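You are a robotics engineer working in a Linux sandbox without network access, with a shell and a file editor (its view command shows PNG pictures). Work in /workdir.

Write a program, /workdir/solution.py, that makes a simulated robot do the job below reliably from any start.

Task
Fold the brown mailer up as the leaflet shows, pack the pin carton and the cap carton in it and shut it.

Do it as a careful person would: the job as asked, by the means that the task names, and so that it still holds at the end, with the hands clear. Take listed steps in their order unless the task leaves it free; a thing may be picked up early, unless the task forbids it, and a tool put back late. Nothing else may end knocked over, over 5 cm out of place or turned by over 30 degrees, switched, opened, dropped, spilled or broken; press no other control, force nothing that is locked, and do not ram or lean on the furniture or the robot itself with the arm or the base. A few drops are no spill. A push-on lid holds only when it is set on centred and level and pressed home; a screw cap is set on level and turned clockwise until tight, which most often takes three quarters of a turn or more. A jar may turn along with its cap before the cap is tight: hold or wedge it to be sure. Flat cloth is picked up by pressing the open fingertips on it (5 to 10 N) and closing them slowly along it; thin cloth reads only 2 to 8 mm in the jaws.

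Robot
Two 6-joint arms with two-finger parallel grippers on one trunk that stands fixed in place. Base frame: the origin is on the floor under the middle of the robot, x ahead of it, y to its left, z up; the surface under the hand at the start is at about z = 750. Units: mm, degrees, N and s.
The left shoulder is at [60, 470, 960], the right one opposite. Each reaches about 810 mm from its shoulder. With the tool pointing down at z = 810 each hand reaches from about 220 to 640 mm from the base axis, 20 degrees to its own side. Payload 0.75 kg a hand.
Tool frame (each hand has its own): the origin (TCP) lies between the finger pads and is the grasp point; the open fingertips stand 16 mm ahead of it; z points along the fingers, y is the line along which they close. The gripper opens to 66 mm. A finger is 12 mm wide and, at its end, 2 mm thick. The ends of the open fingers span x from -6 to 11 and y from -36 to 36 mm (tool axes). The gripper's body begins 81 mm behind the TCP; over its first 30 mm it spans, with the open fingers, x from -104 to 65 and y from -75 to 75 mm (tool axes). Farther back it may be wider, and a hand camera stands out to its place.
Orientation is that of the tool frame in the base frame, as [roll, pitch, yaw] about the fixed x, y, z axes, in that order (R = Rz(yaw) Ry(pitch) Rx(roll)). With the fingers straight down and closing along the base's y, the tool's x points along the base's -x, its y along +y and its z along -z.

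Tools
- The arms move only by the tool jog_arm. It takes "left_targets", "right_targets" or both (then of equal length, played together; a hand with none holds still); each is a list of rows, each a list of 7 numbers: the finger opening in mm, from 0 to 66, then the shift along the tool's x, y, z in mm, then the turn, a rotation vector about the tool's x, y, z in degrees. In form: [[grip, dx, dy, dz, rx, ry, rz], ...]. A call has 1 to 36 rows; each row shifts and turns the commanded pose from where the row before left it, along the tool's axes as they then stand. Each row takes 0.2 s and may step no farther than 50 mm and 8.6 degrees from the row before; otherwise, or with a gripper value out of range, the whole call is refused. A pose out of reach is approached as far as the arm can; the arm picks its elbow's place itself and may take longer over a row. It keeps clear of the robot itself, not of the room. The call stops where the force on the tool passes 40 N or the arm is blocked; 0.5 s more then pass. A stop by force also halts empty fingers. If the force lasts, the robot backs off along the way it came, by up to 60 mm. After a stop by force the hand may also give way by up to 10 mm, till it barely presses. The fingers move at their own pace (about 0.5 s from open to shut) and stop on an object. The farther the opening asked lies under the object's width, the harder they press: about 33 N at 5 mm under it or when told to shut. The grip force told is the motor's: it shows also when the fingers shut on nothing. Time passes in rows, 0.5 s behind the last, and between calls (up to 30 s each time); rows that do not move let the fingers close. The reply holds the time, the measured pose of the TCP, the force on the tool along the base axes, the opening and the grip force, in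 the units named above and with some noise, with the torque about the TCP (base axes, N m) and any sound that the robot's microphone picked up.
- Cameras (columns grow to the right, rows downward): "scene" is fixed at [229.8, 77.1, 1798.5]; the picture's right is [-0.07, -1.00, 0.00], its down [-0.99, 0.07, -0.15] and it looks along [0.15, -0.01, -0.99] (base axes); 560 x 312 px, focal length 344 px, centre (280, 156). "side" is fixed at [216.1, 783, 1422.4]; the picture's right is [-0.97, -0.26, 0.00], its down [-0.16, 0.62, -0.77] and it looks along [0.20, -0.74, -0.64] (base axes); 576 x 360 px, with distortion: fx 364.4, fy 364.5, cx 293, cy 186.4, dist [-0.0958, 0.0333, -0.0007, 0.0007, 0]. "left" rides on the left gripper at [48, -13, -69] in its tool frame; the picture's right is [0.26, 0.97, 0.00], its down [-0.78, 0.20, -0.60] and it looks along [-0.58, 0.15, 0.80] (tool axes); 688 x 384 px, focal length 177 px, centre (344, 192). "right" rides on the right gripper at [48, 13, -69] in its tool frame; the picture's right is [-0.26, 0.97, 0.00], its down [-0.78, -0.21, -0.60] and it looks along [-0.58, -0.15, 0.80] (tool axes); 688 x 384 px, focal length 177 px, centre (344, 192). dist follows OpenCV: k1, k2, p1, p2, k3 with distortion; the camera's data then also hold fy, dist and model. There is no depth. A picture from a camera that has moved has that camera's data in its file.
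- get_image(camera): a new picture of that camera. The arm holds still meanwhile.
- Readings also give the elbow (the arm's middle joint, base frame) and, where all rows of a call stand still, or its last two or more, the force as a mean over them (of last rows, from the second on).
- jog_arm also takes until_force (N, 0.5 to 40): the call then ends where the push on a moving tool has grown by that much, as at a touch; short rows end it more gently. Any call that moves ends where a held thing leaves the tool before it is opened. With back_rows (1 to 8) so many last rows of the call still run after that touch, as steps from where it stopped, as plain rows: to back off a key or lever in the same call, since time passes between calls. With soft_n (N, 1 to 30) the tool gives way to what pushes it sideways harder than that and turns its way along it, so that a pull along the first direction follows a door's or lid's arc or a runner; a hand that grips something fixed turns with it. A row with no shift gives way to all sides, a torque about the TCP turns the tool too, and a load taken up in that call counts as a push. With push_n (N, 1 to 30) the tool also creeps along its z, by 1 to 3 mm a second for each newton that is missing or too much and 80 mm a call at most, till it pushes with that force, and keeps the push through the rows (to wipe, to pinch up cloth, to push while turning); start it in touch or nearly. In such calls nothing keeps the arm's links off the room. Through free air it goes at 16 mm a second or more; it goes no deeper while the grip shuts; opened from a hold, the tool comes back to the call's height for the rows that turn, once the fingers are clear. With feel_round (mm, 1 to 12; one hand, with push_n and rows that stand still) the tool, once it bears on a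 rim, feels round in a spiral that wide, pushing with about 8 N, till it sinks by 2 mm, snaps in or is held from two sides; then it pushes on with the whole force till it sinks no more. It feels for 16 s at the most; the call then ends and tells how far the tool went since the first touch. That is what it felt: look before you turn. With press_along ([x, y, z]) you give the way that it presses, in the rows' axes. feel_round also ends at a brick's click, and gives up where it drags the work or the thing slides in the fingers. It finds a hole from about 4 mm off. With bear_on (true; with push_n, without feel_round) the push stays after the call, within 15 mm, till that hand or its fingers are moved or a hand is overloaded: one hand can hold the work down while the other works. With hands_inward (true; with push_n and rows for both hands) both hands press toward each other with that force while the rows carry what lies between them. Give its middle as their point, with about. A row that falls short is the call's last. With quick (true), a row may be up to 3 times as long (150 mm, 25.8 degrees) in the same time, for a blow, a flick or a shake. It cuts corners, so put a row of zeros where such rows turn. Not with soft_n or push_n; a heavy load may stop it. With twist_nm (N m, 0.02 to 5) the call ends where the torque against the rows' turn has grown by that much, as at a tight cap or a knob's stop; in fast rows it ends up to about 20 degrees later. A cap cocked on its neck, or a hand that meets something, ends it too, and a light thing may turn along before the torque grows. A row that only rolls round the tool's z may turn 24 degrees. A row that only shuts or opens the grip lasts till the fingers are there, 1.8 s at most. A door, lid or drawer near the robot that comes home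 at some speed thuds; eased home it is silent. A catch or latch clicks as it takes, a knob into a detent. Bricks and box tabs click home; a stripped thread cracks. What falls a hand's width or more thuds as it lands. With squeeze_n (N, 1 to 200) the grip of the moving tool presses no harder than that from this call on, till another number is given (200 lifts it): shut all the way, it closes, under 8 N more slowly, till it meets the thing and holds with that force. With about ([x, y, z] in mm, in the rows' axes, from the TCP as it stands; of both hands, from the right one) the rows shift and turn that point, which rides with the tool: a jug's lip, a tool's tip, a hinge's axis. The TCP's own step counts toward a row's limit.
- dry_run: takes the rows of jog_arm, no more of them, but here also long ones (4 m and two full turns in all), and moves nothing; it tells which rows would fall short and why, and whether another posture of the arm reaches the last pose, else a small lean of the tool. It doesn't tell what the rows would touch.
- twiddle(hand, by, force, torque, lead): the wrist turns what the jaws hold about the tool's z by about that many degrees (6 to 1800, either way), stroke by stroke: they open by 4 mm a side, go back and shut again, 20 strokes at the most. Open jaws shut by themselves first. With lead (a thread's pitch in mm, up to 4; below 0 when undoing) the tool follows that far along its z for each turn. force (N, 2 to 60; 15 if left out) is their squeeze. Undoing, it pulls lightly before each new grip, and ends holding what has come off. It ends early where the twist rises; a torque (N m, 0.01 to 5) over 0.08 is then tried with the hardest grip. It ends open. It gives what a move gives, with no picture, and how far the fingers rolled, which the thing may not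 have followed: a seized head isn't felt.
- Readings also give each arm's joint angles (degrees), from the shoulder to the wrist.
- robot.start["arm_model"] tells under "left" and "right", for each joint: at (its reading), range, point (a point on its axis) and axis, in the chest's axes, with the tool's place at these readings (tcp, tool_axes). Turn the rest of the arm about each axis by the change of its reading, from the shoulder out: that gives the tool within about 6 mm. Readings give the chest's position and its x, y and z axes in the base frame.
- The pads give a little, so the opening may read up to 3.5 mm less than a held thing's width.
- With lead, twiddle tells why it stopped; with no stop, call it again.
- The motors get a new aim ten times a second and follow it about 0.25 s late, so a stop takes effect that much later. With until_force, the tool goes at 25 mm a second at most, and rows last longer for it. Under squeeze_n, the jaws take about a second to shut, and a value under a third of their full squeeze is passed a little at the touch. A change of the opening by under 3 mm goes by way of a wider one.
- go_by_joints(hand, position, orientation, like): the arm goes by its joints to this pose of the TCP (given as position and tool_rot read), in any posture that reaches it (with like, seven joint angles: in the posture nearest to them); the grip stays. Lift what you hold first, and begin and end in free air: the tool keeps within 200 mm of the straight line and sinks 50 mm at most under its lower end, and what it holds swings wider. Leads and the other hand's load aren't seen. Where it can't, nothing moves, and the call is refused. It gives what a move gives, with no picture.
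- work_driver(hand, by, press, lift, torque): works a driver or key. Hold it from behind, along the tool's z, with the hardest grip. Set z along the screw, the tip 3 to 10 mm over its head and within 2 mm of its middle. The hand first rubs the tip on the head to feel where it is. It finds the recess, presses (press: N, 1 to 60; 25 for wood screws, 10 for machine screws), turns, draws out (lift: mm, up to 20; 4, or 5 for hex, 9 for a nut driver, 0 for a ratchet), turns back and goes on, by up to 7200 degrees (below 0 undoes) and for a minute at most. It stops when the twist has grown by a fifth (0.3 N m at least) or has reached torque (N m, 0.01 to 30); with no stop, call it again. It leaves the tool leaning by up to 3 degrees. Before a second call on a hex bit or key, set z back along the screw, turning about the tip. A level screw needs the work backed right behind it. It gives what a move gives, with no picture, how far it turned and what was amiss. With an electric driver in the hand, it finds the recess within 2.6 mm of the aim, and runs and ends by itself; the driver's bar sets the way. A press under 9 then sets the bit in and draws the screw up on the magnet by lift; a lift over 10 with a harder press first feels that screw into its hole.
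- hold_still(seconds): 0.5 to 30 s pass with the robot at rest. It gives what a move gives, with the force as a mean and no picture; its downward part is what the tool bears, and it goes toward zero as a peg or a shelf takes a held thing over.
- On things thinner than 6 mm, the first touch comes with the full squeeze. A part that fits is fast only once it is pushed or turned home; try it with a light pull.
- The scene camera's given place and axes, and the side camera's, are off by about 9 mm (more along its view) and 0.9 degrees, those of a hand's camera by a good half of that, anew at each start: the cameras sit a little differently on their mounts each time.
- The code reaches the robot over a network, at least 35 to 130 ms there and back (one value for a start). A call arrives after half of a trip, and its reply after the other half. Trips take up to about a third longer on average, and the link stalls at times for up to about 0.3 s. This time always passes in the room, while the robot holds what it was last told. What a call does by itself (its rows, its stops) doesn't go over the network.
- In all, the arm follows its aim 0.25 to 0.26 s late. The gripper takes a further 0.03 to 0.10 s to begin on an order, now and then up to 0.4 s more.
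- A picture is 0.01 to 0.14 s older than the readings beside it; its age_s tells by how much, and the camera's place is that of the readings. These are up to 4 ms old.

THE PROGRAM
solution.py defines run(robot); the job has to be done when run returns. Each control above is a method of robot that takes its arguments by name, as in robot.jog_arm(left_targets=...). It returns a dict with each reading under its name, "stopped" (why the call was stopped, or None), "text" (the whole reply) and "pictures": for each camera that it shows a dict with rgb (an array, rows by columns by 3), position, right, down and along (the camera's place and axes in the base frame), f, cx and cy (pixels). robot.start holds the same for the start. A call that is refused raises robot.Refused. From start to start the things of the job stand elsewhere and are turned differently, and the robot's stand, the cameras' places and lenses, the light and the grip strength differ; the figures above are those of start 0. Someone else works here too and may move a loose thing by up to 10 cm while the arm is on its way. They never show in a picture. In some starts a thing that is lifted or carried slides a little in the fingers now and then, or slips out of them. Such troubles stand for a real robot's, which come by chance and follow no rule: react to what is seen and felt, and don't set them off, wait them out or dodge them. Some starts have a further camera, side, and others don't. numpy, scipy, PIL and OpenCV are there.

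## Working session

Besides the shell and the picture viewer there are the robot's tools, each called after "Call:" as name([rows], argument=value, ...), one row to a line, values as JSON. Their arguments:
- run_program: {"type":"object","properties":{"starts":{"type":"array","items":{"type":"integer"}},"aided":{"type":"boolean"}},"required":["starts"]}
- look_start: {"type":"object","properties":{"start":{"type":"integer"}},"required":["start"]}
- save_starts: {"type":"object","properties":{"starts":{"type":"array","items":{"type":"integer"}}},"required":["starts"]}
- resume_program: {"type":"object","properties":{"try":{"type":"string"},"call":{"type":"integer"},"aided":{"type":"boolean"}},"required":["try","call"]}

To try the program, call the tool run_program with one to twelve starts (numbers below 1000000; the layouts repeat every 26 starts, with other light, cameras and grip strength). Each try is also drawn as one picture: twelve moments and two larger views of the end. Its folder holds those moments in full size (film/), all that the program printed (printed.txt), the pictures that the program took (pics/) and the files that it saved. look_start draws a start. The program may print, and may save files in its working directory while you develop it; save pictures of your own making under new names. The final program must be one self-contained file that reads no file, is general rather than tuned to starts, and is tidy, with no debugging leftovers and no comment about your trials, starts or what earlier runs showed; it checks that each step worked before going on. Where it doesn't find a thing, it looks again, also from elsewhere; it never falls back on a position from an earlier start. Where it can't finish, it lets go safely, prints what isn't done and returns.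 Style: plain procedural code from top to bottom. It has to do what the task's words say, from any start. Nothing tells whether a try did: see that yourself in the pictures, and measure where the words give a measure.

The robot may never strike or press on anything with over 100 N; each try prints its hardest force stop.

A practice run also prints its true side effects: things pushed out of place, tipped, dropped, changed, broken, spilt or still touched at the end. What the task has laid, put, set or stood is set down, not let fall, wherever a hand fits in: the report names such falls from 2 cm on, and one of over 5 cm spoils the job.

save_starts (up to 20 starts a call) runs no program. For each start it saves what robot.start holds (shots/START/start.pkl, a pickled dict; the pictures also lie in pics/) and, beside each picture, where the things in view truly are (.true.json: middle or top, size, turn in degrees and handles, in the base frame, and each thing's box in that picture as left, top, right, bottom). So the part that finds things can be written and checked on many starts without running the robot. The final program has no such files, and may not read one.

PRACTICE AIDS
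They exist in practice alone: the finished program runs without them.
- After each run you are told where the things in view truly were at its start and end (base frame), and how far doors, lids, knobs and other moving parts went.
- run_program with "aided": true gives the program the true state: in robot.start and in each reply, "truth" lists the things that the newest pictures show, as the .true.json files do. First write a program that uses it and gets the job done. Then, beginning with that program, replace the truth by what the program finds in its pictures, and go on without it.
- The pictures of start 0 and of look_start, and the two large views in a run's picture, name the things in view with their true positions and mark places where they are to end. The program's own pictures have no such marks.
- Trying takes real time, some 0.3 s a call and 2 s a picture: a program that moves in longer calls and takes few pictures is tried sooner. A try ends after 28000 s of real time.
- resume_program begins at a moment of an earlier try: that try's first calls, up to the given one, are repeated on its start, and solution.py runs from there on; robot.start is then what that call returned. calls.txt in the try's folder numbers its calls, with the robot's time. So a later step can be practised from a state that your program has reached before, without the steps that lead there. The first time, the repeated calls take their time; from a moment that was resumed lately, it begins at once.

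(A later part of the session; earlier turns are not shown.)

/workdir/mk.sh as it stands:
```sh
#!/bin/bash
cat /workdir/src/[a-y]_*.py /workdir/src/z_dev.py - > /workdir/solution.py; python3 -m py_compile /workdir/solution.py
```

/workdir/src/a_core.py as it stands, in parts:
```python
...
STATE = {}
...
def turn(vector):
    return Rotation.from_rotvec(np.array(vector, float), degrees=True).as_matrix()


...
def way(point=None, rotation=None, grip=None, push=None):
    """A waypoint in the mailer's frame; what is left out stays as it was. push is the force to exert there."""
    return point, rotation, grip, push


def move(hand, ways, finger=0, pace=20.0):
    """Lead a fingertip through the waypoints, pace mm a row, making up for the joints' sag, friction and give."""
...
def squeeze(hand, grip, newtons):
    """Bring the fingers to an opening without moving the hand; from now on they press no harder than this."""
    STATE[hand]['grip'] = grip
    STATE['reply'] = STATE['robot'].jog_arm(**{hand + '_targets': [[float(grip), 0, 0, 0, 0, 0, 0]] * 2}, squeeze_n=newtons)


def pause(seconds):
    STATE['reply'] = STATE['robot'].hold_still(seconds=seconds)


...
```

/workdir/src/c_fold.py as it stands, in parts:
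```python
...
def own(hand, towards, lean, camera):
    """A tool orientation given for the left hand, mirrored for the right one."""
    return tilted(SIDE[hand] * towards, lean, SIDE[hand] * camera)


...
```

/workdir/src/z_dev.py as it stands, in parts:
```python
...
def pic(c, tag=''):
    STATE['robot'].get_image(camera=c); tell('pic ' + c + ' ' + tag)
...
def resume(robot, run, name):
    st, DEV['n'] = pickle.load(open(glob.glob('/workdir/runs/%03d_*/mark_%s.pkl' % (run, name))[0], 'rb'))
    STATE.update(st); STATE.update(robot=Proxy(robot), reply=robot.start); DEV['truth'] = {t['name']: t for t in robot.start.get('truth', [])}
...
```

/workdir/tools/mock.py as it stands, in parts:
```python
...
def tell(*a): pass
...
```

```bash
cd /workdir; cat src/b_see.py
```

```text
# ---------------------------------------------------------------- the mailer's shape
# Its frame: the origin under the middle of the floor, a towards the lid, b to the left, z up.

CARD = 2.6
OUTLINES = {
    'floor': [(-51.5, -88.2), (51.5, -88.2), (51.5, 88.2), (-51.5, 88.2)],
    'front wall': [(-51.5, 84.8), (-110.4, 84.8), (-110.4, 9), (-104, 7), (-100.5, 0), (-104, -7), (-110.4, -9),
                   (-110.4, -84.8), (-51.5, -84.8)],
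    'back wall': [(51.5, -84.8), (110.4, -84.8), (110.4, 84.8), (51.5, 84.8)],
    'lid': [(110.4, -76.9), (210, -76.9), (210, 76.9), (110.4, 76.9)],
    'tuck flap': [(210, -73), (247, -73), (258, -68), (263, -57), (263, 57), (258, 68), (247, 73), (210, 73)],
}
HINGES = {'front wall': ('floor', 0, -51.5), 'back wall': ('floor', 0, 51.5), 'lid': ('back wall', 0, 110.4),
          'tuck flap': ('lid', 0, 210.0)}                 # parent, the axis across the crease, the crease's place
SIDE_PARTS = {
    'wing': ('lid', 76.9, [(114, 76.9), (203, 76.9), (203, 81), (186, 126), (160, 126), (140, 116), (124, 101), (114, 84)]),
    'back ear': ('back wall', 84.8, [(54.5, 84.8), (108.5, 84.8), (107, 104), (92, 130.6), (58, 130.6), (54.5, 126)]),
    'front ear': ('front wall', 84.8, [(-54.5, 84.8), (-108.5, 84.8), (-107, 104), (-92, 130.6), (-58, 130.6), (-54.5, 126)]),
    'outer wall': ('floor', 88.2, [(-51.5, 88.2), (51.5, 88.2), (51.5, 147.3), (-51.5, 147.3)]),
    'wall top': ('outer wall', 147.3, [(-48.5, 147.3), (48.5, 147.3), (48.5, 154), (-48.5, 154)]),
    'inner wall': ('wall top', 154.0, [(-48.5, 154), (48.5, 154), (46.3, 210), (10, 210), (9, 212.4),
                                       (-9, 212.4), (-10, 210), (-46.3, 210)]),
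}
for _side, _sign in SIDE.items():
    for _name, (_parent, _crease, _outline) in SIDE_PARTS.items():
        OUTLINES[_side + ' ' + _name] = [(a, _sign * b) for a, b in _outline]
        HINGES[_side + ' ' + _name] = (_side + ' ' + _parent if _parent in SIDE_PARTS else _parent, 1, _sign * _crease)


def edge_samples(outline):
    """Points along both rims of a panel, and the rim's direction at each."""
    corners = np.array(outline, float)
    points, directions = [], []
    for first, second in zip(corners, np.roll(corners, -1, 0)):
        length = np.linalg.norm(second - first)
        count = max(1, int(length / 4))
        for share in (np.arange(count) + 0.5) / count:
            for z in (0, CARD):
                points.append([*(first + share * (second - first)), z])
                directions.append([*((second - first) / length), 0])
    return np.array(points), np.array(directions)


SAMPLES = {name: edge_samples(outline) for name, outline in OUTLINES.items()}


def panel_poses(angles):
    poses = {'floor': (np.eye(3), np.zeros(3))}
    for name, (parent, across, crease) in HINGES.items():
        angle = np.radians(angles.get(name, 0.0)) * np.sign(crease)
        fold = np.eye(3)
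        fold[across, across] = fold[2, 2] = np.cos(angle)
        fold[2, across], fold[across, 2] = np.sin(angle), -np.sin(angle)
        pivot = np.array([0, 0, CARD / 2])
        pivot[across] = crease
        rotation, origin = poses[parent]
        poses[name] = (rotation @ fold, origin + rotation @ (pivot - fold @ pivot))
    return poses


def rim_points(angles, along=0.0):
    poses = panel_poses(angles)
    return np.vstack([(points + along * directions) @ poses[name][0].T + poses[name][1]
                      for name, (points, directions) in SAMPLES.items()])


# ---------------------------------------------------------------- seeing

def take(name):
    """A picture: brown is about 1 on card and 0 on the table, clear is 0 where the black robot hides the view."""
    picture = STATE['robot'].get_image(camera=name)['pictures'][name]
    return prepare(name, picture)


def prepare(name, picture):
    smooth = cv2.GaussianBlur(picture['rgb'].astype(np.float32), (0, 0), 0.7) + 6
    warmth = np.log(smooth[..., 0] / smooth[..., 2])
    light = smooth.max(2)
    counts, edges = np.histogram(warmth[light > 80], np.arange(-0.4, 1.2, 0.02))
    counts = np.convolve(counts, [1, 2, 3, 2, 1], 'same')
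    grey = edges[np.argmax(np.sqrt(counts[:-18] * (counts[18:] + 0.002 * counts.max())) * (counts[:-18] + 1) ** 0.1)] + 0.01
    view = dict(name=name, brown=(warmth - grey) / 0.36, clear=(light > 50).astype(np.float32), smooth=smooth,
                axes=np.stack([picture['right'], picture['down'], picture['along']], 1), place=np.array(picture['position']),
                lens=(picture['f'], picture['cx'] - 0.5, picture['cy'] - 0.5))
    if name in SIDE:
        place, axes = STATE[name]['camera']
        rotation = view['axes'] @ axes.T
        view['joints'] = inverse(name, view['place'] - rotation @ place, Rotation.from_matrix(rotation).as_matrix())
    return view


def camera_of(view, box, offsets=None, mount=None):
    """The camera's axes, place and lens in the frame of a mailer that lies at box = (x, y, yaw)."""
    axes, place = view['axes'], view['place']
    if view['name'] in SIDE:
        arm = STATE[view['name']]
        mount = arm['mount'] if mount is None else mount
        position, rotation = forward(view['name'], view['joints'] + (arm['offsets'] if offsets is None else offsets))[:2]
        axes, place = rotation @ arm['camera'][1] @ turn(mount[3:]), position + rotation @ (arm['camera'][0] + mount[:3])
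    back = turn([0, 0, -box[2]])
    return back @ axes, back @ (place - [box[0], box[1], TABLE]), view['lens']


def nudged(camera, by):
    return turn(by[3:6]) @ camera[0], camera[1] + by[:3], camera[2]


def project(camera, points):
    axes, place, (focal, column, row) = camera
    seen = (points - place) @ axes
    return np.array([column, row]) + focal * seen[..., :2] / np.maximum(seen[..., 2:], 8), seen[..., 2]


def sample(image, pixels):
    return map_coordinates(image, [pixels[..., 1], pixels[..., 0]], order=1)


def silhouette(camera, angles, shape):
    poses = panel_poses(angles)
    mask = np.zeros(shape, np.uint8)
    for name, outline in OUTLINES.items():
        corners = np.array(outline, float)
        rim = np.vstack([np.linspace(a, b, 4, endpoint=False) for a, b in zip(corners, np.roll(corners, -1, 0))])
        for z in (0, CARD / 2, CARD):
            pixels = project(camera, np.c_[rim, np.full(len(rim), z)] @ poses[name][0].T + poses[name][1])[0]
            cv2.fillPoly(mask, [np.round(np.clip(pixels, -4000, 4000) * 8).astype(np.int32)], 1, shift=3)
    return mask.astype(np.float32)


def rim_matches(view, camera, angles, reach):
    """Pair the model's outline with the nearest card-to-table edges of the picture, within reach pixels."""
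    pixels, depth = project(camera, rim_points(angles))
    tangent = project(camera, rim_points(angles, 1.0))[0] - pixels
    normal = tangent[:, ::-1] * [1, -1] / (np.linalg.norm(tangent, axis=1, keepdims=True) + 1e-9)
    mask = silhouette(camera, angles, view['brown'].shape)
    step = sample(mask, pixels - 1.6 * normal) - sample(mask, pixels + 1.6 * normal)
    normal *= np.where(step < 0, -1, 1)[:, None]
    outer = np.nonzero((np.abs(step) > 0.6) & (depth > 20) & (sample(mask, pixels + 5 * normal) < 0.3)
                       & (sample(mask, pixels - 4 * normal) > 0.7))[0]
    span = np.arange(-reach - 3, reach + 5)
    lines = pixels[outer, None] + span[None, :, None] * normal[outer, None]
    brown, clear = sample(view['brown'], lines), sample(view['clear'], lines) > 0.9
    k = np.arange(3, len(span) - 4)
    edge = ((brown[:, k] >= 0.5) & (brown[:, k + 1] < 0.5) & (brown[:, k - 2] > 0.65) & (brown[:, k - 2] < 1.7)
            & (brown[:, k + 3] < 0.4) & clear[:, k - 2] & clear[:, k] & clear[:, k + 1] & clear[:, k + 3])
    offset = span[k] + (brown[:, k] - 0.5) / np.maximum(brown[:, k] - brown[:, k + 1], 1e-6)
    nearest = np.argmin(np.where(edge, np.abs(offset), 1e9), 1)
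    rows = np.arange(len(outer))
    found = edge[rows, nearest]
    index = outer[found]
    visible = clear[:, reach] & clear[:, reach + 6]
    return index, normal[index], pixels[index] + offset[rows, nearest][found, None] * normal[index], outer[visible]


def misses(camera, points, matches):
    index, normal, pixels = matches[:3]
    return ((project(camera, points[index])[0] - pixels) * normal).sum(1)


def fit_outline(views, model, spread, reaches=(30, 22, 16, 11, 8, 6, 4, 3, 3)):
    """Adjust the parameters of model(x) -> (cameras, angles), each within about its spread, to the pictures' edges."""
    spread = np.array(spread, float)
    x = np.zeros(len(spread))
    for reach in reaches:
        cameras, angles = model(x * spread)
        matches = [rim_matches(view, camera, angles, reach) for view, camera in zip(views, cameras)]

        def errors(trial):
            cameras, angles = model(trial * spread)
            points = rim_points(angles)
            return np.concatenate([misses(camera, points, each) for camera, each in zip(cameras, matches)])

        error = errors(x)
        slopes = np.stack([(errors(x + 0.01 * unit) - error) * 100 for unit in np.eye(len(x))], 1)
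        step, scale = np.zeros(len(x)), max(1.0, reach / 4)
        for _ in range(4):
            weights = 1 / (1 + ((error + slopes @ step) / scale) ** 2) / (3 * scale) ** 2
            information = slopes.T @ (slopes * weights[:, None]) + np.eye(len(x))
            step = -np.linalg.solve(information, slopes.T @ (weights * error) + x)
        x = x + step
    doubt = np.sqrt(np.diag(np.linalg.inv(information))) * spread
    share = len(error) / max(40, sum(len(each[3]) for each in matches))
    return x * spread, doubt, share, matches


def plan_view(view, image, height, cell, centre, size):
    """An image laid out on a level plane of the base frame: rows run along x, columns along y."""
    steps = (np.arange(size) - size // 2) * cell
    x, y = np.meshgrid(centre[0] + steps, centre[1] + steps, indexing='ij')
    pixels, depth = project(camera_of(view, np.zeros(3)), np.stack([x, y, np.full(x.shape, height)], -1))
    return sample(image, pixels) * (depth > 20)


def find_blank(view):
    """Search a picture for the flat blank; gives (x, y, yaw) and how well it matches."""
    votes = np.where((view['brown'] > 0.5) & (view['brown'] < 1.6), 1.0, -1.0) * view['clear']
    plan = plan_view(view, votes, CARD, 4.0, (370, 0), 271).astype(np.float32)
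    best = (-1e9, None)
    for yaw in range(-60, 61, 3):
        shape = np.zeros((151, 151), np.float32)
        for outline in OUTLINES.values():
            corners = np.array(outline) @ turn([0, 0, yaw])[:2, :2].T / 4 + 75
            cv2.fillPoly(shape, [np.round(corners[:, ::-1] * 8).astype(np.int32)], 1, shift=3)
        scores = cv2.matchTemplate(plan, 1.5 * shape - 0.5 * cv2.dilate(shape, np.ones((11, 11))), cv2.TM_CCORR) / shape.sum()
        row, column = np.unravel_index(np.argmax(scores), scores.shape)
        if scores[row, column] > best[0]:
            best = (scores[row, column], np.array([370 + 4.0 * (row - 60), 4.0 * (column - 60), yaw]))
    return best[1], best[0]


def sight_blank(view):
    """The flat blank's place as one picture gives it, and that picture's edge matches; None if it is not seen well."""
    box, score = find_blank(view)
    camera = camera_of(view, box)
    _, _, share, matches = fit_outline([view], lambda x: ([nudged(camera, x)], {}), [15, 15, 12, 4, 4, 4],
                                       (40, 30, 22, 16, 11, 8, 6, 4, 3, 3))
    return (box, matches[0]) if score > 0.2 and share > 0.65 and len(matches[0][0]) > 100 else None


def solve_calibration(sightings):
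    """Fit the blank's place and each arm's joint offsets and camera mount; gives each picture's mean miss."""
    spread = np.array([100, 100, 30] + [1.5, 1, 1, 4, 2, 3, 5, 5, 5, 0.6, 0.6, 0.6] * 2, float)
    start = np.r_[np.median([box for _, box, _ in sightings], 0), np.zeros(24)]
    points = rim_points({})

    def errors(x):
        own = {'left': x[3:15], 'right': x[15:]}
        return [misses(camera_of(view, x[:3], own[view['name']][:6], own[view['name']][6:]), points, matches)
                for view, _, matches in sightings]

    x = least_squares(lambda x: np.concatenate([each / 8 for each in errors(x)] + [(x - start) / spread]), start, x_scale=spread).x
    STATE['box'] = x[:3]
    STATE['left'].update(offsets=x[3:9], mount=x[9:15])
    STATE['right'].update(offsets=x[15:21], mount=x[21:])
    return [np.abs(each).mean() for each in errors(x)]


def note_cameras():
    for hand in SIDE:
        picture = STATE['robot'].start['pictures'][hand]
        position, rotation = read_pose(hand)
        axes = np.stack([picture['right'], picture['down'], picture['along']], 1)
        STATE[hand]['camera'] = (rotation.T @ (np.array(picture['position']) - position), rotation.T @ axes)


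def rest(hand):
    """Take a hand up and out to its own side."""
    box, STATE['box'] = STATE['box'], np.zeros(3)
    try:
        jump(hand, (330, 330 * SIDE[hand], 200), tilted(0, 0))
    finally:
        STATE['box'] = box


def calibrate():
    """Look at the flat blank from several postures of each arm, to learn where it lies and how the arms misread."""
    postures = [((-60, 30, 130), 0, 0, 180), ((-30, 150, 75), 90, 45, 180), ((-30, 40, 100), 135, 35, 180),
                ((0, 120, 105), 0, 0, 90), ((0, 100, 85), 90, 40, 90)]
    guess = np.array([350.0, 0, 0])
    sightings = []
    for hand, side in SIDE.items():
        rest(OTHER[hand])
        for (a, b, z), towards, lean, camera in postures:
            STATE['box'] = np.array([np.clip(guess[0], 330, 400), side * max(side * guess[1], -20), 0])
            jump(hand, (a, side * b, z), tilted(side * towards, lean, side * camera))
            view = take(hand)
            sighting = sight_blank(view)
            if sighting:
                sightings.append((view, *sighting))
                guess = sighting[0]
    for _ in range(3):
        if min(sum(view['name'] == hand for view, _, _ in sightings) for hand in SIDE) < 4:
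            return False
        miss = solve_calibration(sightings)
        if max(miss) < 1.5:
            return True
        del sightings[int(np.argmax(miss))]
    return False
```

```bash
cd /workdir
tail -30 runs/052_start5/printed.txt; ./mk.sh <<'E'
def trial(robot):
    resume(robot,51,'comb')
    h='left'
    def pose(lean, z, w, grip):
        return way((0, 89.5-w/2, z), turn([-lean,0,0]) @ turn([0,-28,0]) @ own(h,90,0,180), grip)
    tell('start',h,-1)
    move(h,[pose(6,26,28,28), pose(0,24,24,24)],pace=5); tell('pre',h)
    squeeze(h,0,200); tell('pinch',h)
    for lean in (4,8,12,16,10,5,0,-5):
        w=STATE['reply']['left_grip_width']
        move(h,[pose(lean,24,w,0)],pace=3); tell('lean %d'%lean,h)
    pic('left'); pic('side')
    move(h,[way(grip=40),way()]); tell('open',h)
    pause(3); tell('after',h)
E
```

```text
195 fork l(-1 74 34) e(-0.6 -3.7 3.6) F(0 -3 1) [-2 -3 1 y0] Lbe=89 Lfe=89 Lin=55 Llidw=1 Lout=89 Ltop=98 Rbe=-10 Rfe=-13 b=86 f=89
196 light l(-1 76 33) e(-0.7 -1.9 2.8) F(-1 -0 1) g19.9 [-2 -3 1 y0] Lbe=89 Lfe=89 Lin=63 Llidw=1 Lout=89 Ltop=98 Rbe=-10 Rfe=-13 b=86 f=89
197 up z33 l(-1 76 33) e(-0.8 -2.8 -0.0) F(2 -4 -3) g19.9 [-2 -3 2 y0] Lbe=89 Lfe=89 Lin=63 Llidw=1 Lout=89 Ltop=98 Rbe=-10 Rfe=-13 b=86 f=89
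198 up z36 l(-2 77 34) e(-2.4 -3.1 -1.6) F(1 -3 -3) g19.7 [-2 -2 3 y1] Lbe=89 Lfe=89 Lin=63 Llidw=1 Lout=89 Ltop=98 Rbe=-10 Rfe=-13 b=86 f=89
199 up z39 l(-3 77 36) e(-3.4 -3.9 -3.5) F(1 -5 -5) g19.5 [-2 -2 3 y1 t2] Lbe=89 Lfe=89 Lin=64 Llidw=1 Lout=89 Ltop=97 Rbe=-10 Rfe=-13 b=86 f=90
200 up z42 l(-4 78 39) e(-4.1 -4.3 -3.1) F(1 -4 -4) g18.5 [-2 -2 4 y1 t3] Lbe=89 Lfe=89 Lin=64 Llidw=1 Lout=89 Ltop=97 Rbe=-10 Rfe=-13 Rout=1 b=86 f=91
201 down z34 l(-3 78 38) e(-2.7 -4.2 3.6) F(-1 1 -0) g18.5 [-2 -2 2 y1] Lbe=89 Lfe=89 Lin=64 Llidw=1 Lout=89 Ltop=97 Rbe=-10 Rfe=-13 Rout=1 b=86 f=90
202 down z28 l(-2 78 36) e(-1.8 -4.1 8.0) F(-3 2 5) g18.5 [-2 -2 1 y1] Lbe=89 Lfe=89 Lin=64 Llidw=1 Lout=89 Ltop=97 Rbe=-10 Rfe=-13 Rout=1 b=86 f=89
203 down z22 l(-1 77 33) e(-0.5 -4.9 11.1) F(-6 4 10) g19.4 [-2 -2 1 y1] Lbe=89 Lfe=89 Lin=64 Llidw=1 Lout=89 Ltop=97 Rbe=-10 Rfe=-13 Rout=1 b=86 f=89
204 hard l(-1 77 33) e(-0.5 -4.7 11.1) F(-5 5 10) g18.3 [-2 -2 1 y1] Lbe=89 Lfe=89 Lin=67 Llidw=1 Lout=89 Ltop=95 Rbe=-10 Rfe=-13 Rout=1 b=86 f=89
205 open l(-1 77 33) e(-0.6 -4.9 11.1) F(-1 -1 1) [-2 -2 2 y1] Lbe=89 Lfe=89 Lin=53 Llidw=1 Lout=88 Ltop=88 Rbe=-10 Rfe=-13 b=86 f=89
```

Call:
resume_program(try="051_start5", call=194, aided=true)

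```text
start 5: the program ran to its end; ended at 710 s after 14 calls; force stops 0; side effects: sample mailer front is still touched; picture: runs/053_start5/film.png
truly, at the start (base frame, mm): brown mailer middle [347.0, 13.0, 751.0], turned -97.0 degrees; pin carton middle [307.0, 330.0, 758.0], turned -135.0 degrees; brown mailer inside top [351.0, 13.0, 753.0], turned -97.0 degrees; cap carton middle [402.0, -326.0, 759.0], turned 80.0 degrees; brown mailer right inner wall middle [324.0, -168.0, 751.0], turned to -0.0 degrees (shut 90.0, open 0.0); brown mailer right wall top middle [328.0, -136.0, 751.0], turned to -0.0 degrees (shut 90.0, open 0.0); brown mailer left outer wall middle [363.0, 130.0, 751.0], turned to -0.0 degrees (shut 90.0, open 0.0); brown mailer right back ear middle [412.0, -103.0, 751.0], turned to 0.0 degrees (shut 90.0, open 0.0); brown mailer left front ear middle [282.0, 130.0, 751.0], turned to -0.0 degrees (shut 90.0, open 0.0); brown mailer right outer wall middle [332.0, -104.0, 751.0], turned to -0.0 degrees (shut 90.0, open 0.0); brown mailer left wall top middle [367.0, 163.0, 751.0], turned to -0.0 degrees (shut 90.0, open 0.0); brown mailer left inner wall middle [371.0, 195.0, 751.0], turned to -0.0 degrees (shut 90.0, open 0.0); brown mailer left back ear middle [440.0, 110.0, 751.0], turned to 0.0 degrees (shut 90.0, open 0.0); brown mailer right lid wing middle [494.0, -105.0, 751.0], turned to 0.0 degrees (shut 90.0, open 0.0); brown mailer front wall middle [267.0, 24.0, 751.0], turned to 0.0 degrees (shut 90.0, open 0.0); brown mailer right front ear middle [255.0, -83.0, 751.0], turned to -0.0 degrees (shut 90.0, open 0.0)
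truly, at the end (base frame, mm): brown mailer middle [381.0, -4.0, 752.0], turned -91.0 degrees; pin carton middle [307.0, 330.0, 758.0], turned -135.0 degrees; cap carton middle [402.0, -326.0, 759.0], turned 80.0 degrees; brown mailer left outer wall middle [383.0, 85.0, 781.0], turned to 89.5 degrees (shut 90.0, open 0.0); brown mailer left inner wall middle [383.0, 77.0, 783.0], turned to 97.3 degrees (shut 90.0, open 0.0); brown mailer left wall top middle [383.0, 81.0, 811.0], turned to 81.9 degrees (shut 90.0, open 0.0); brown mailer left front ear middle [354.0, 82.0, 780.0], turned to 89.4 degrees (shut 90.0, open 0.0); brown mailer front wall middle [329.0, -3.0, 781.0], turned to 88.9 degrees (shut 90.0, open 0.0); brown mailer right front ear middle [322.0, -109.0, 779.0], turned to -13.0 degrees (shut 90.0, open 0.0); brown mailer left lid wing middle [441.0, 93.0, 860.0], turned to 1.1 degrees (shut 90.0, open 0.0); brown mailer back wall middle [435.0, -5.0, 781.0], turned to 86.0 degrees (shut 90.0, open 0.0); brown mailer right outer wall middle [378.0, -122.0, 752.0], turned to 0.7 degrees (shut 90.0, open 0.0); brown mailer lid middle [439.0, -5.0, 860.0], turned to 0.9 degrees (shut 90.0, open 0.0); brown mailer right back ear middle [436.0, -112.0, 779.0], turned to -10.5 degrees (shut 90.0, open 0.0); brown mailer right lid wing middle [432.0, -103.0, 861.0], turned to 14.0 degrees (shut 90.0, open 0.0); brown mailer right inner wall middle [377.0, -187.0, 753.0], turned to -0.1 degrees (shut 90.0, open 0.0)
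truly, parts that move: brown mailer right inner wall turns from 90 (shut) to 0 (open) degrees: -0 at the start, -0.1 to -0 on the way, -0.1 at the end; brown mailer right wall top turns from 90 (shut) to 0 (open) degrees: -0 at the start, -0.1 to -0 on the way, -0.1 at the end; brown mailer left outer wall turns from 90 (shut) to 0 (open) degrees: -0 at the start, -0 to 90.4 on the way, 89.5 at the end; brown mailer right back ear turns from 90 (shut) to 0 (open) degrees: 0 at the start, -10.5 to 0 on the way, -10.5 at the end; brown mailer left front ear turns from 90 (shut) to 0 (open) degrees: -0 at the start, -0 to 89.9 on the way, 89.4 at the end; brown mailer right outer wall turns from 90 (shut) to 0 (open) degrees: -0 at the start, -0 to 0.7 on the way, 0.7 at the end; brown mailer left wall top turns from 90 (shut) to 0 (open) degrees: -0 at the start, -0 to 98.5 on the way, 81.9 at the end; brown mailer left inner wall turns from 90 (shut) to 0 (open) degrees: -0 at the start, -0 to 120.5 on the way, 97.3 at the end
194 start l(1 64 39) e(0.6 -2.7 4.9) F(-1 0 3) [-2 -3 1 y0] Lfe=90 Lin=59 Llidw=1 Lout=90 Ltop=98 Rbe=-10 Rfe=-13 b=86 f=89
195 pre l(-1 75 28) e(-0.9 -2.5 4.0) F(-0 -0 1) [-2 -3 2 y0] Lfe=89 Lin=62 Llidw=1 Lout=89 Ltop=98 Rbe=-10 Rfe=-13 b=86 f=89
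196 pinch l(-1 75 28) e(-0.9 -2.2 4.0) F(-2 3 4) g19.3 [-2 -3 1 y0] Lfe=90 Lin=75 Llidw=1 Lout=90 Ltop=88 Rbe=-10 Rfe=-13 b=86 f=89
197 lean 4 l(-0 81 29) e(-0.4 0.7 4.5) F(-3 3 3) g8.6 [-1 -3 2 y0] Lfe=90 Lin=111 Llidw=1 Lout=90 Ltop=69 Rbe=-10 Rfe=-13 b=86 f=89
198 lean 8 l(-0 80 29) e(-0.4 -5.1 5.1) F(3 -3 4) g9.3 [-1 -3 2 y0] Lfe=90 Lin=114 Llidw=1 Lout=90 Ltop=66 Rbe=-10 Rfe=-13 b=86 f=89
199 lean 12 l(-1 79 30) e(-0.7 -5.5 5.8) F(1 -4 4) g12.2 [-1 -3 2 y0] Lfe=90 Lin=118 Llidw=1 Lout=90 Ltop=58 Rbe=-10 Rfe=-13 b=86 f=89
200 lean 16 l(-1 79 30) e(-0.7 -4.8 6.0) F(-1 -3 6) g14.5 [-1 -3 2 y0] Lfe=90 Lin=120 Llidw=1 Lout=90 Ltop=52 Rbe=-10 Rfe=-13 b=86 f=89
201 lean 10 l(-1 80 29) e(-0.6 -2.1 4.8) F(-1 -1 1) g10.7 [-1 -3 2 y0] Lfe=90 Lin=113 Llidw=1 Lout=90 Ltop=66 Rbe=-10 Rfe=-13 b=86 f=89
202 lean 5 l(-1 81 28) e(-0.6 -3.0 4.1) F(1 -0 -1) g8.9 [-1 -2 1 y0] Lfe=90 Lin=106 Llidw=1 Lout=90 Ltop=74 Rbe=-10 Rfe=-13 b=86 f=89
203 lean 0 l(-1 81 28) e(-1.1 -3.6 3.5) F(2 -1 0) g8.2 [-1 -2 1 y0] Lfe=90 Lin=101 Llidw=1 Lout=90 Ltop=79 Rbe=-10 Rfe=-13 b=86 f=89
   # 204 heard: click
204 lean -5 l(-1 82 27) e(-1.3 -3.8 3.4) F(-0 -1 1) g8.7 [-2 -2 2 y1] Lfe=90 Lin=98 Llidw=1 Lout=90 Ltop=83 Rbe=-10 Rfe=-13 b=86 f=89
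205 pic left  [-2 -2 2 y1] Lfe=90 Lin=98 Llidw=1 Lout=90 Ltop=83 Rbe=-10 Rfe=-13 Rlidw=14 b=86 f=89
206 pic side  [-2 -2 2 y1] Lfe=90 Lin=98 Llidw=1 Lout=90 Ltop=83 Rbe=-10 Rfe=-13 Rlidw=14 b=86 f=89
207 open l(-2 84 24) e(-1.5 -1.1 -0.2) F(2 -1 -1) [-2 -2 2 y1] Lfe=89 Lin=97 Llidw=1 Lout=90 Ltop=82 Rbe=-10 Rfe=-13 Rlidw=14 b=86 f=89
208 after l(-1 84 24) e(-1.4 -1.1 -0.1) F(-0 -1 -1) [-2 -2 2 y1] Lfe=89 Lin=97 Llidw=1 Lout=90 Ltop=82 Rbe=-10 Rfe=-13 Rlidw=14 b=86 f=89
```

```bash
cd /workdir
cat tools/v.py; python3 tools/v.py 53 2 1.3 205 206 f11; cat tools/mock.py tools/clear.py
```

```text
import sys,glob,cv2,numpy as np
# v.py run [cols] [scale] names...   names: call numbers of pics or f<k> for film frames
run=glob.glob(f'/workdir/runs/{int(sys.argv[1]):03d}_*')[0]; cols=int(sys.argv[2]); sc=float(sys.argv[3])
import pickle
ims=[]
for n in sys.argv[4:]:
    crop=None
    if ':' in n: n,c=n.split(':'); crop=[int(x) for x in c.split(',')]
    if n[0]=='f': im=cv2.imread(glob.glob(f'{run}/film/{int(n[1:]):02d}_*')[0])
    else:
        r=pickle.load(open(glob.glob(f'{run}/p{n}_*.pkl')[0],'rb'))[0]; im=list(r['pictures'].values())[0]['rgb'][:,:,::-1].copy()
        im=(255*(im/255.)**0.8).astype(np.uint8)
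    if crop: im=im[crop[1]:crop[3],crop[0]:crop[2]]; im=cv2.resize(im,None,fx=600/im.shape[1],fy=600/im.shape[1],interpolation=cv2.INTER_CUBIC)
    im=cv2.resize(im,None,fx=sc,fy=sc,interpolation=cv2.INTER_CUBIC if sc>1 else cv2.INTER_AREA)
    cv2.putText(im,n,(3,16),0,0.6,(0,255,255),2); ims.append(im)
h=max(x.shape[0] for x in ims); w=max(x.shape[1] for x in ims); rows=-(-len(ims)//cols)
M=np.zeros((h*rows,w*cols,3),np.uint8)
for k,x in enumerate(ims): M[k//cols*h:k//cols*h+x.shape[0],k%cols*w:k%cols*w+x.shape[1]]=x
cv2.imwrite('/workdir/view/a.png',M)
import sys,glob,traceback
from scipy.spatial import cKDTree
exec(open('/workdir/tools/clear.py').read())
for f in sorted(glob.glob('/workdir/src/[c-y]_*.py')): exec(compile(open(f).read(),f,'exec'))
class Fake:
    Refused=RuntimeError
    def rep(s): return dict(stopped=None,text='',**{h+'_grip_width':max(1.8,STATE[h]['grip']) for h in SIDE},**{h+'_ft_force':[0,0,0] for h in SIDE})
    def __getattr__(s,k): return lambda **kw: s.rep()
def true_joints(h): return inverse(h,*STATE[h]['goal'])
def tell(*a): pass
pic=mark=tell
BOD={}
def pts(hand,p,R,g):
    g=int(round(g/4)*4)
    if g not in BOD: BOD[g]={k:v[::2] for k,v in body(g).items()}
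    B={k:v@R.T+p for k,v in BOD[g].items()}
    P=forward(hand,inverse(hand,p,R))[2]; ball=np.vstack([np.eye(3),-np.eye(3)])*35
    B['arm']=(np.linspace(P[3],P[2],8)[:,None]+ball).reshape(-1,3)
    return {k:(v-[*STATE['box'][:2],TABLE])@box_axes() for k,v in B.items()}
LIM=8; SKIP=set()
def DEVHOOK(hand,st,finger):
    arm=STATE[hand]; kind='move'
    if finger is None:
        kind='JUMP'; q0=true_joints(hand); S=[(*forward(hand,q0+(st-q0)*t)[:2],arm['grip']) for t in np.linspace(0,1,14)]
    else: S=[s[:3] for s in st][::max(1,len(st)//14)]+[st[-1][:3]]
    o=OTHER[hand]; T=cKDTree(np.vstack(list(pts(o,*STATE[o]['goal'],STATE[o]['grip']).values())))
    poses=panel_poses(STATE['angles']); hit={}; qs=[]
    for i,(p,R,g) in enumerate(S):
        qs.append(inverse(hand,p,R))
        for k,P in pts(hand,p,R,g).items():
            def note(n,d,lim):
                key=(k[0] if k[0] in 'tf' else k)+'/'+n
                if d<lim and d<hit.get(key,(99,))[0]: hit[key]=(d,i)
            if k[0] not in'tf' or kind=='JUMP': note('table',P[:,2].min(),LIM)
            W=P@box_axes().T+[*STATE['box'][:2],0]; note('robot',np.hypot(np.maximum(W[:,0]-180,0),np.maximum(W[:,2]-105,0)).min(),32)
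            note('OTHER',T.query(P)[0].min(),25)
            for n,ol in OUTLINES.items():
                if poses[n][0][2,2]>.999 and abs(poses[n][1][2])<1 or n in SKIP: continue
                note(n.replace('left ','L').replace('right ','R'),plate_dist((P-poses[n][1])@poses[n][0],ol).min(),LIM if kind=='move' else 25)
    qs=np.array(qs); w=[]
    if qs[:,2].min()<35: w.append('q3=%d'%qs[:,2].min())
    if abs(qs[:,3]).max()>158: w.append('q5=%d'%abs(qs[:,3]).max())
    if qs[:,4].min()<16 or qs[:,4].max()>112: w.append('q6=%d..%d'%(qs[:,4].min(),qs[:,4].max()))
    if abs(qs[:,5]).max()>158: w.append('q7=%d'%abs(qs[:,5]).max())
    fr=[f for f in traceback.extract_stack() if '/src/' in f.filename]
    if hit or w: print('>'.join('%s:%d'%(f.name,f.lineno) for f in fr[-2:]),hand[0],kind,*w,'; '.join('%s %d@%d'%(k,*v) for k,v in hit.items()))
def setup(box,angles={},**hands):
    STATE.clear(); STATE.update(robot=Fake(),box=np.zeros(3),angles=dict(angles))
    for h in SIDE:
        R=tilted(0,0); g=(to_base((330,330*SIDE[h],200))-R@fingertip(0,0),R)
        STATE[h]=dict(offsets=np.zeros(6),aim=g,goal=g,grip=66.,push=np.zeros(3))
    STATE['box']=np.array(box,float)
    for h,(p,R,g) in hands.items():
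        R=box_axes()@R; G=(to_base(p)-R@fingertip(0,g),R); STATE[h].update(aim=G,goal=G,grip=g)
    STATE['reply']=STATE['robot'].rep()
exec(sys.stdin.read())
exec(open('/workdir/src/a_core.py').read()); exec(open('/workdir/src/b_see.py').read())
np.set_printoptions(suppress=True,precision=0,linewidth=150)
def boxpts(x,y,z,st=6):
    g=[np.linspace(a,b,max(2,int(abs(b-a)/st)+1)) for a,b in(x,y,z)]; return np.stack(np.meshgrid(*g),-1).reshape(-1,3)
def body(g):
    B={}
    for s in(1,-1):
        P=np.vstack([boxpts((np.interp(z,[-52,16],[-25,0]),np.interp(z,[-52,-35,16],[28,20,9])),(s*(g/2+np.interp(z,[-50,16],[6,0])),s*(g/2+np.interp(z,[-55,-20,16],[27,17,2]))),(z,z),4) for z in range(-72,17,4)])
        B['f%+d'%s]=P[P[:,2]<-4]; B['t%+d'%s]=P[P[:,2]>=-4]
    B['rail']=boxpts((-20,22),(-76,76),(-102,-72)); B['cam']=boxpts((22,65),(-22,22),(-92,-72)); B['dummy']=boxpts((-110,-62),(-22,22),(-138,-93))
    B['motor']=boxpts((-62,28),(-32,32),(-160,-100),10)
    return B
def plate_dist(P,outline):
    o=np.array(outline,float); a=o; b=np.roll(o,-1,0); d=b-a; q=P[:,None,:2]-a
    t=np.clip((q*d).sum(-1)/(d*d).sum(-1),0,1); e=np.linalg.norm(q-t[...,None]*d,axis=-1).min(1)
    cr=((a[:,1]>P[:,None,1])!=(b[:,1]>P[:,None,1]))&(P[:,None,0]<a[:,0]+d[:,0]*(P[:,None,1]-a[:,1])/np.where(d[:,1]==0,1e-9,d[:,1]))
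    return np.hypot(np.where(cr.sum(1)%2,0,e),np.maximum(np.abs(P[:,2]-1.3)-1.3,0))
def A(**k):
    n={'f':'front wall','b':'back wall','lid':'lid','tuck':'tuck flap'}; o={}
    for s in('left','right'):
        for a,b in dict(w='wing',be='back ear',fe='front ear',out='outer wall',top='wall top',inn='inner wall').items(): n[s[0].upper()+a]=s+' '+b
    for a,v in k.items():
        for t in([a] if a in n else['L'+a,'R'+a]): o[n[t]]=v
    return o
def placed(point,R,grip,finger): 
    p=np.array(point,float)-R@fingertip(finger,grip); return p,{k:v@R.T+p for k,v in body(grip).items()}
def check(tag,hand,point,R,grip=0,finger=0,ang={},other=None,xs=((345,0,0),(357,0,0)),lim=10):
    p,B=placed(point,R,grip,finger); s=tag+' '
    for bx in xs:
        STATE['box']=np.array(bx,float); q=inverse(hand,to_base(p),box_axes()@R); s+=('' if comfortable(q) else 'BAD')+str(q[1:])
    poses=panel_poses(ang); hits=[]
    for k,P in B.items():
        act=k[0]=='t' and (finger==0 or int(k[1:])==finger)
        if P[:,2].min()<lim and not act: hits.append('%s/table %d'%(k,P[:,2].min()))
        W=P@turn([0,0,xs[0][2]]).T+[xs[0][0],0,0]; d=np.hypot(np.maximum(W[:,0]-190,0),np.maximum(W[:,2]-105,0)).min()
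        if d<lim+10: hits.append('%s/robot %d'%(k,d))
        for n,o in OUTLINES.items():
            if poses[n][0][2,2]>.999 and abs(poses[n][1][2])<1: continue
            d=plate_dist((P-poses[n][1])@poses[n][0],o).min()
            if d<lim and not (act and d>2): hits.append('%s/%s %d'%(k,n.replace('left ','L').replace('right ','R'),d))
    if other:
        from scipy.spatial import cKDTree
        d=cKDTree(np.vstack(list(placed(*other)[1].values()))).query(np.vstack(list(B.values())))[0].min(); 
        if d<60: hits.append('other %d'%d)
    print(s,'; '.join(hits))
def arc(hinge,d,r,th,off=0):
    th=np.radians(th); d=np.array([*d,0.]); return np.array([*hinge,1.3])+r*(np.cos(th)*d+np.sin(th)*UP)+off*(np.sin(th)*d-np.cos(th)*UP)
def signed(P,poses,names):
    return min(plate_dist((P-poses[n][1])@poses[n][0],OUTLINES[n]).min() for n in names)
def scan(tag,hand,cases,azs,leans,cams,grip=0,finger=0,skip=(),xs=((345,0,0),(357,0,0)),top=4,other=None,cap=30):
    """cases: list of (point, angles)"""
    from scipy.spatial import cKDTree
    B=body(grip); P0=np.vstack([v[::3] for k,v in B.items() if k[0]!='t' or (finger and int(k[1:])!=finger)]); out=[]
    Pt=np.vstack([v[::3] for k,v in B.items() if k[0] not in 'tf'])
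    T=cKDTree(np.vstack(list(placed(*other)[1].values()))) if other else None
    for az in azs:
      for l in leans:
        for c in cams:
            R=tilted(az,l,c); m=cap; ok=True
            for point,ang in cases:
                p=np.array(point,float)-R@fingertip(finger,grip)
                for bx in xs:
                    STATE['box']=np.array(bx,float); q=inverse(hand,to_base(p),box_axes()@R); ok&=comfortable(q) and q[4]>18 and q[2]>32
                if not ok: break
                P=P0@R.T+p; poses=panel_poses(ang); names=[n for n in OUTLINES if n not in skip and not(poses[n][0][2,2]>.999 and abs(poses[n][1][2])<1)]
                W=P+[xs[0][0],0,0]
                m=min(m,(Pt@R.T+p)[:,2].min()-3,np.hypot(np.maximum(W[:,0]-180,0),np.maximum(W[:,2]-105,0)).min()-20,signed(P,poses,names) if names else 99,T.query(P)[0].min()-10 if T else 99)
            if ok: out.append((round(m),az,l,c))
    print(tag,' '.join('%d:%d,%d,%d'%o for o in sorted(out,key=lambda x:(-x[0],x[2]))[:top]))
```

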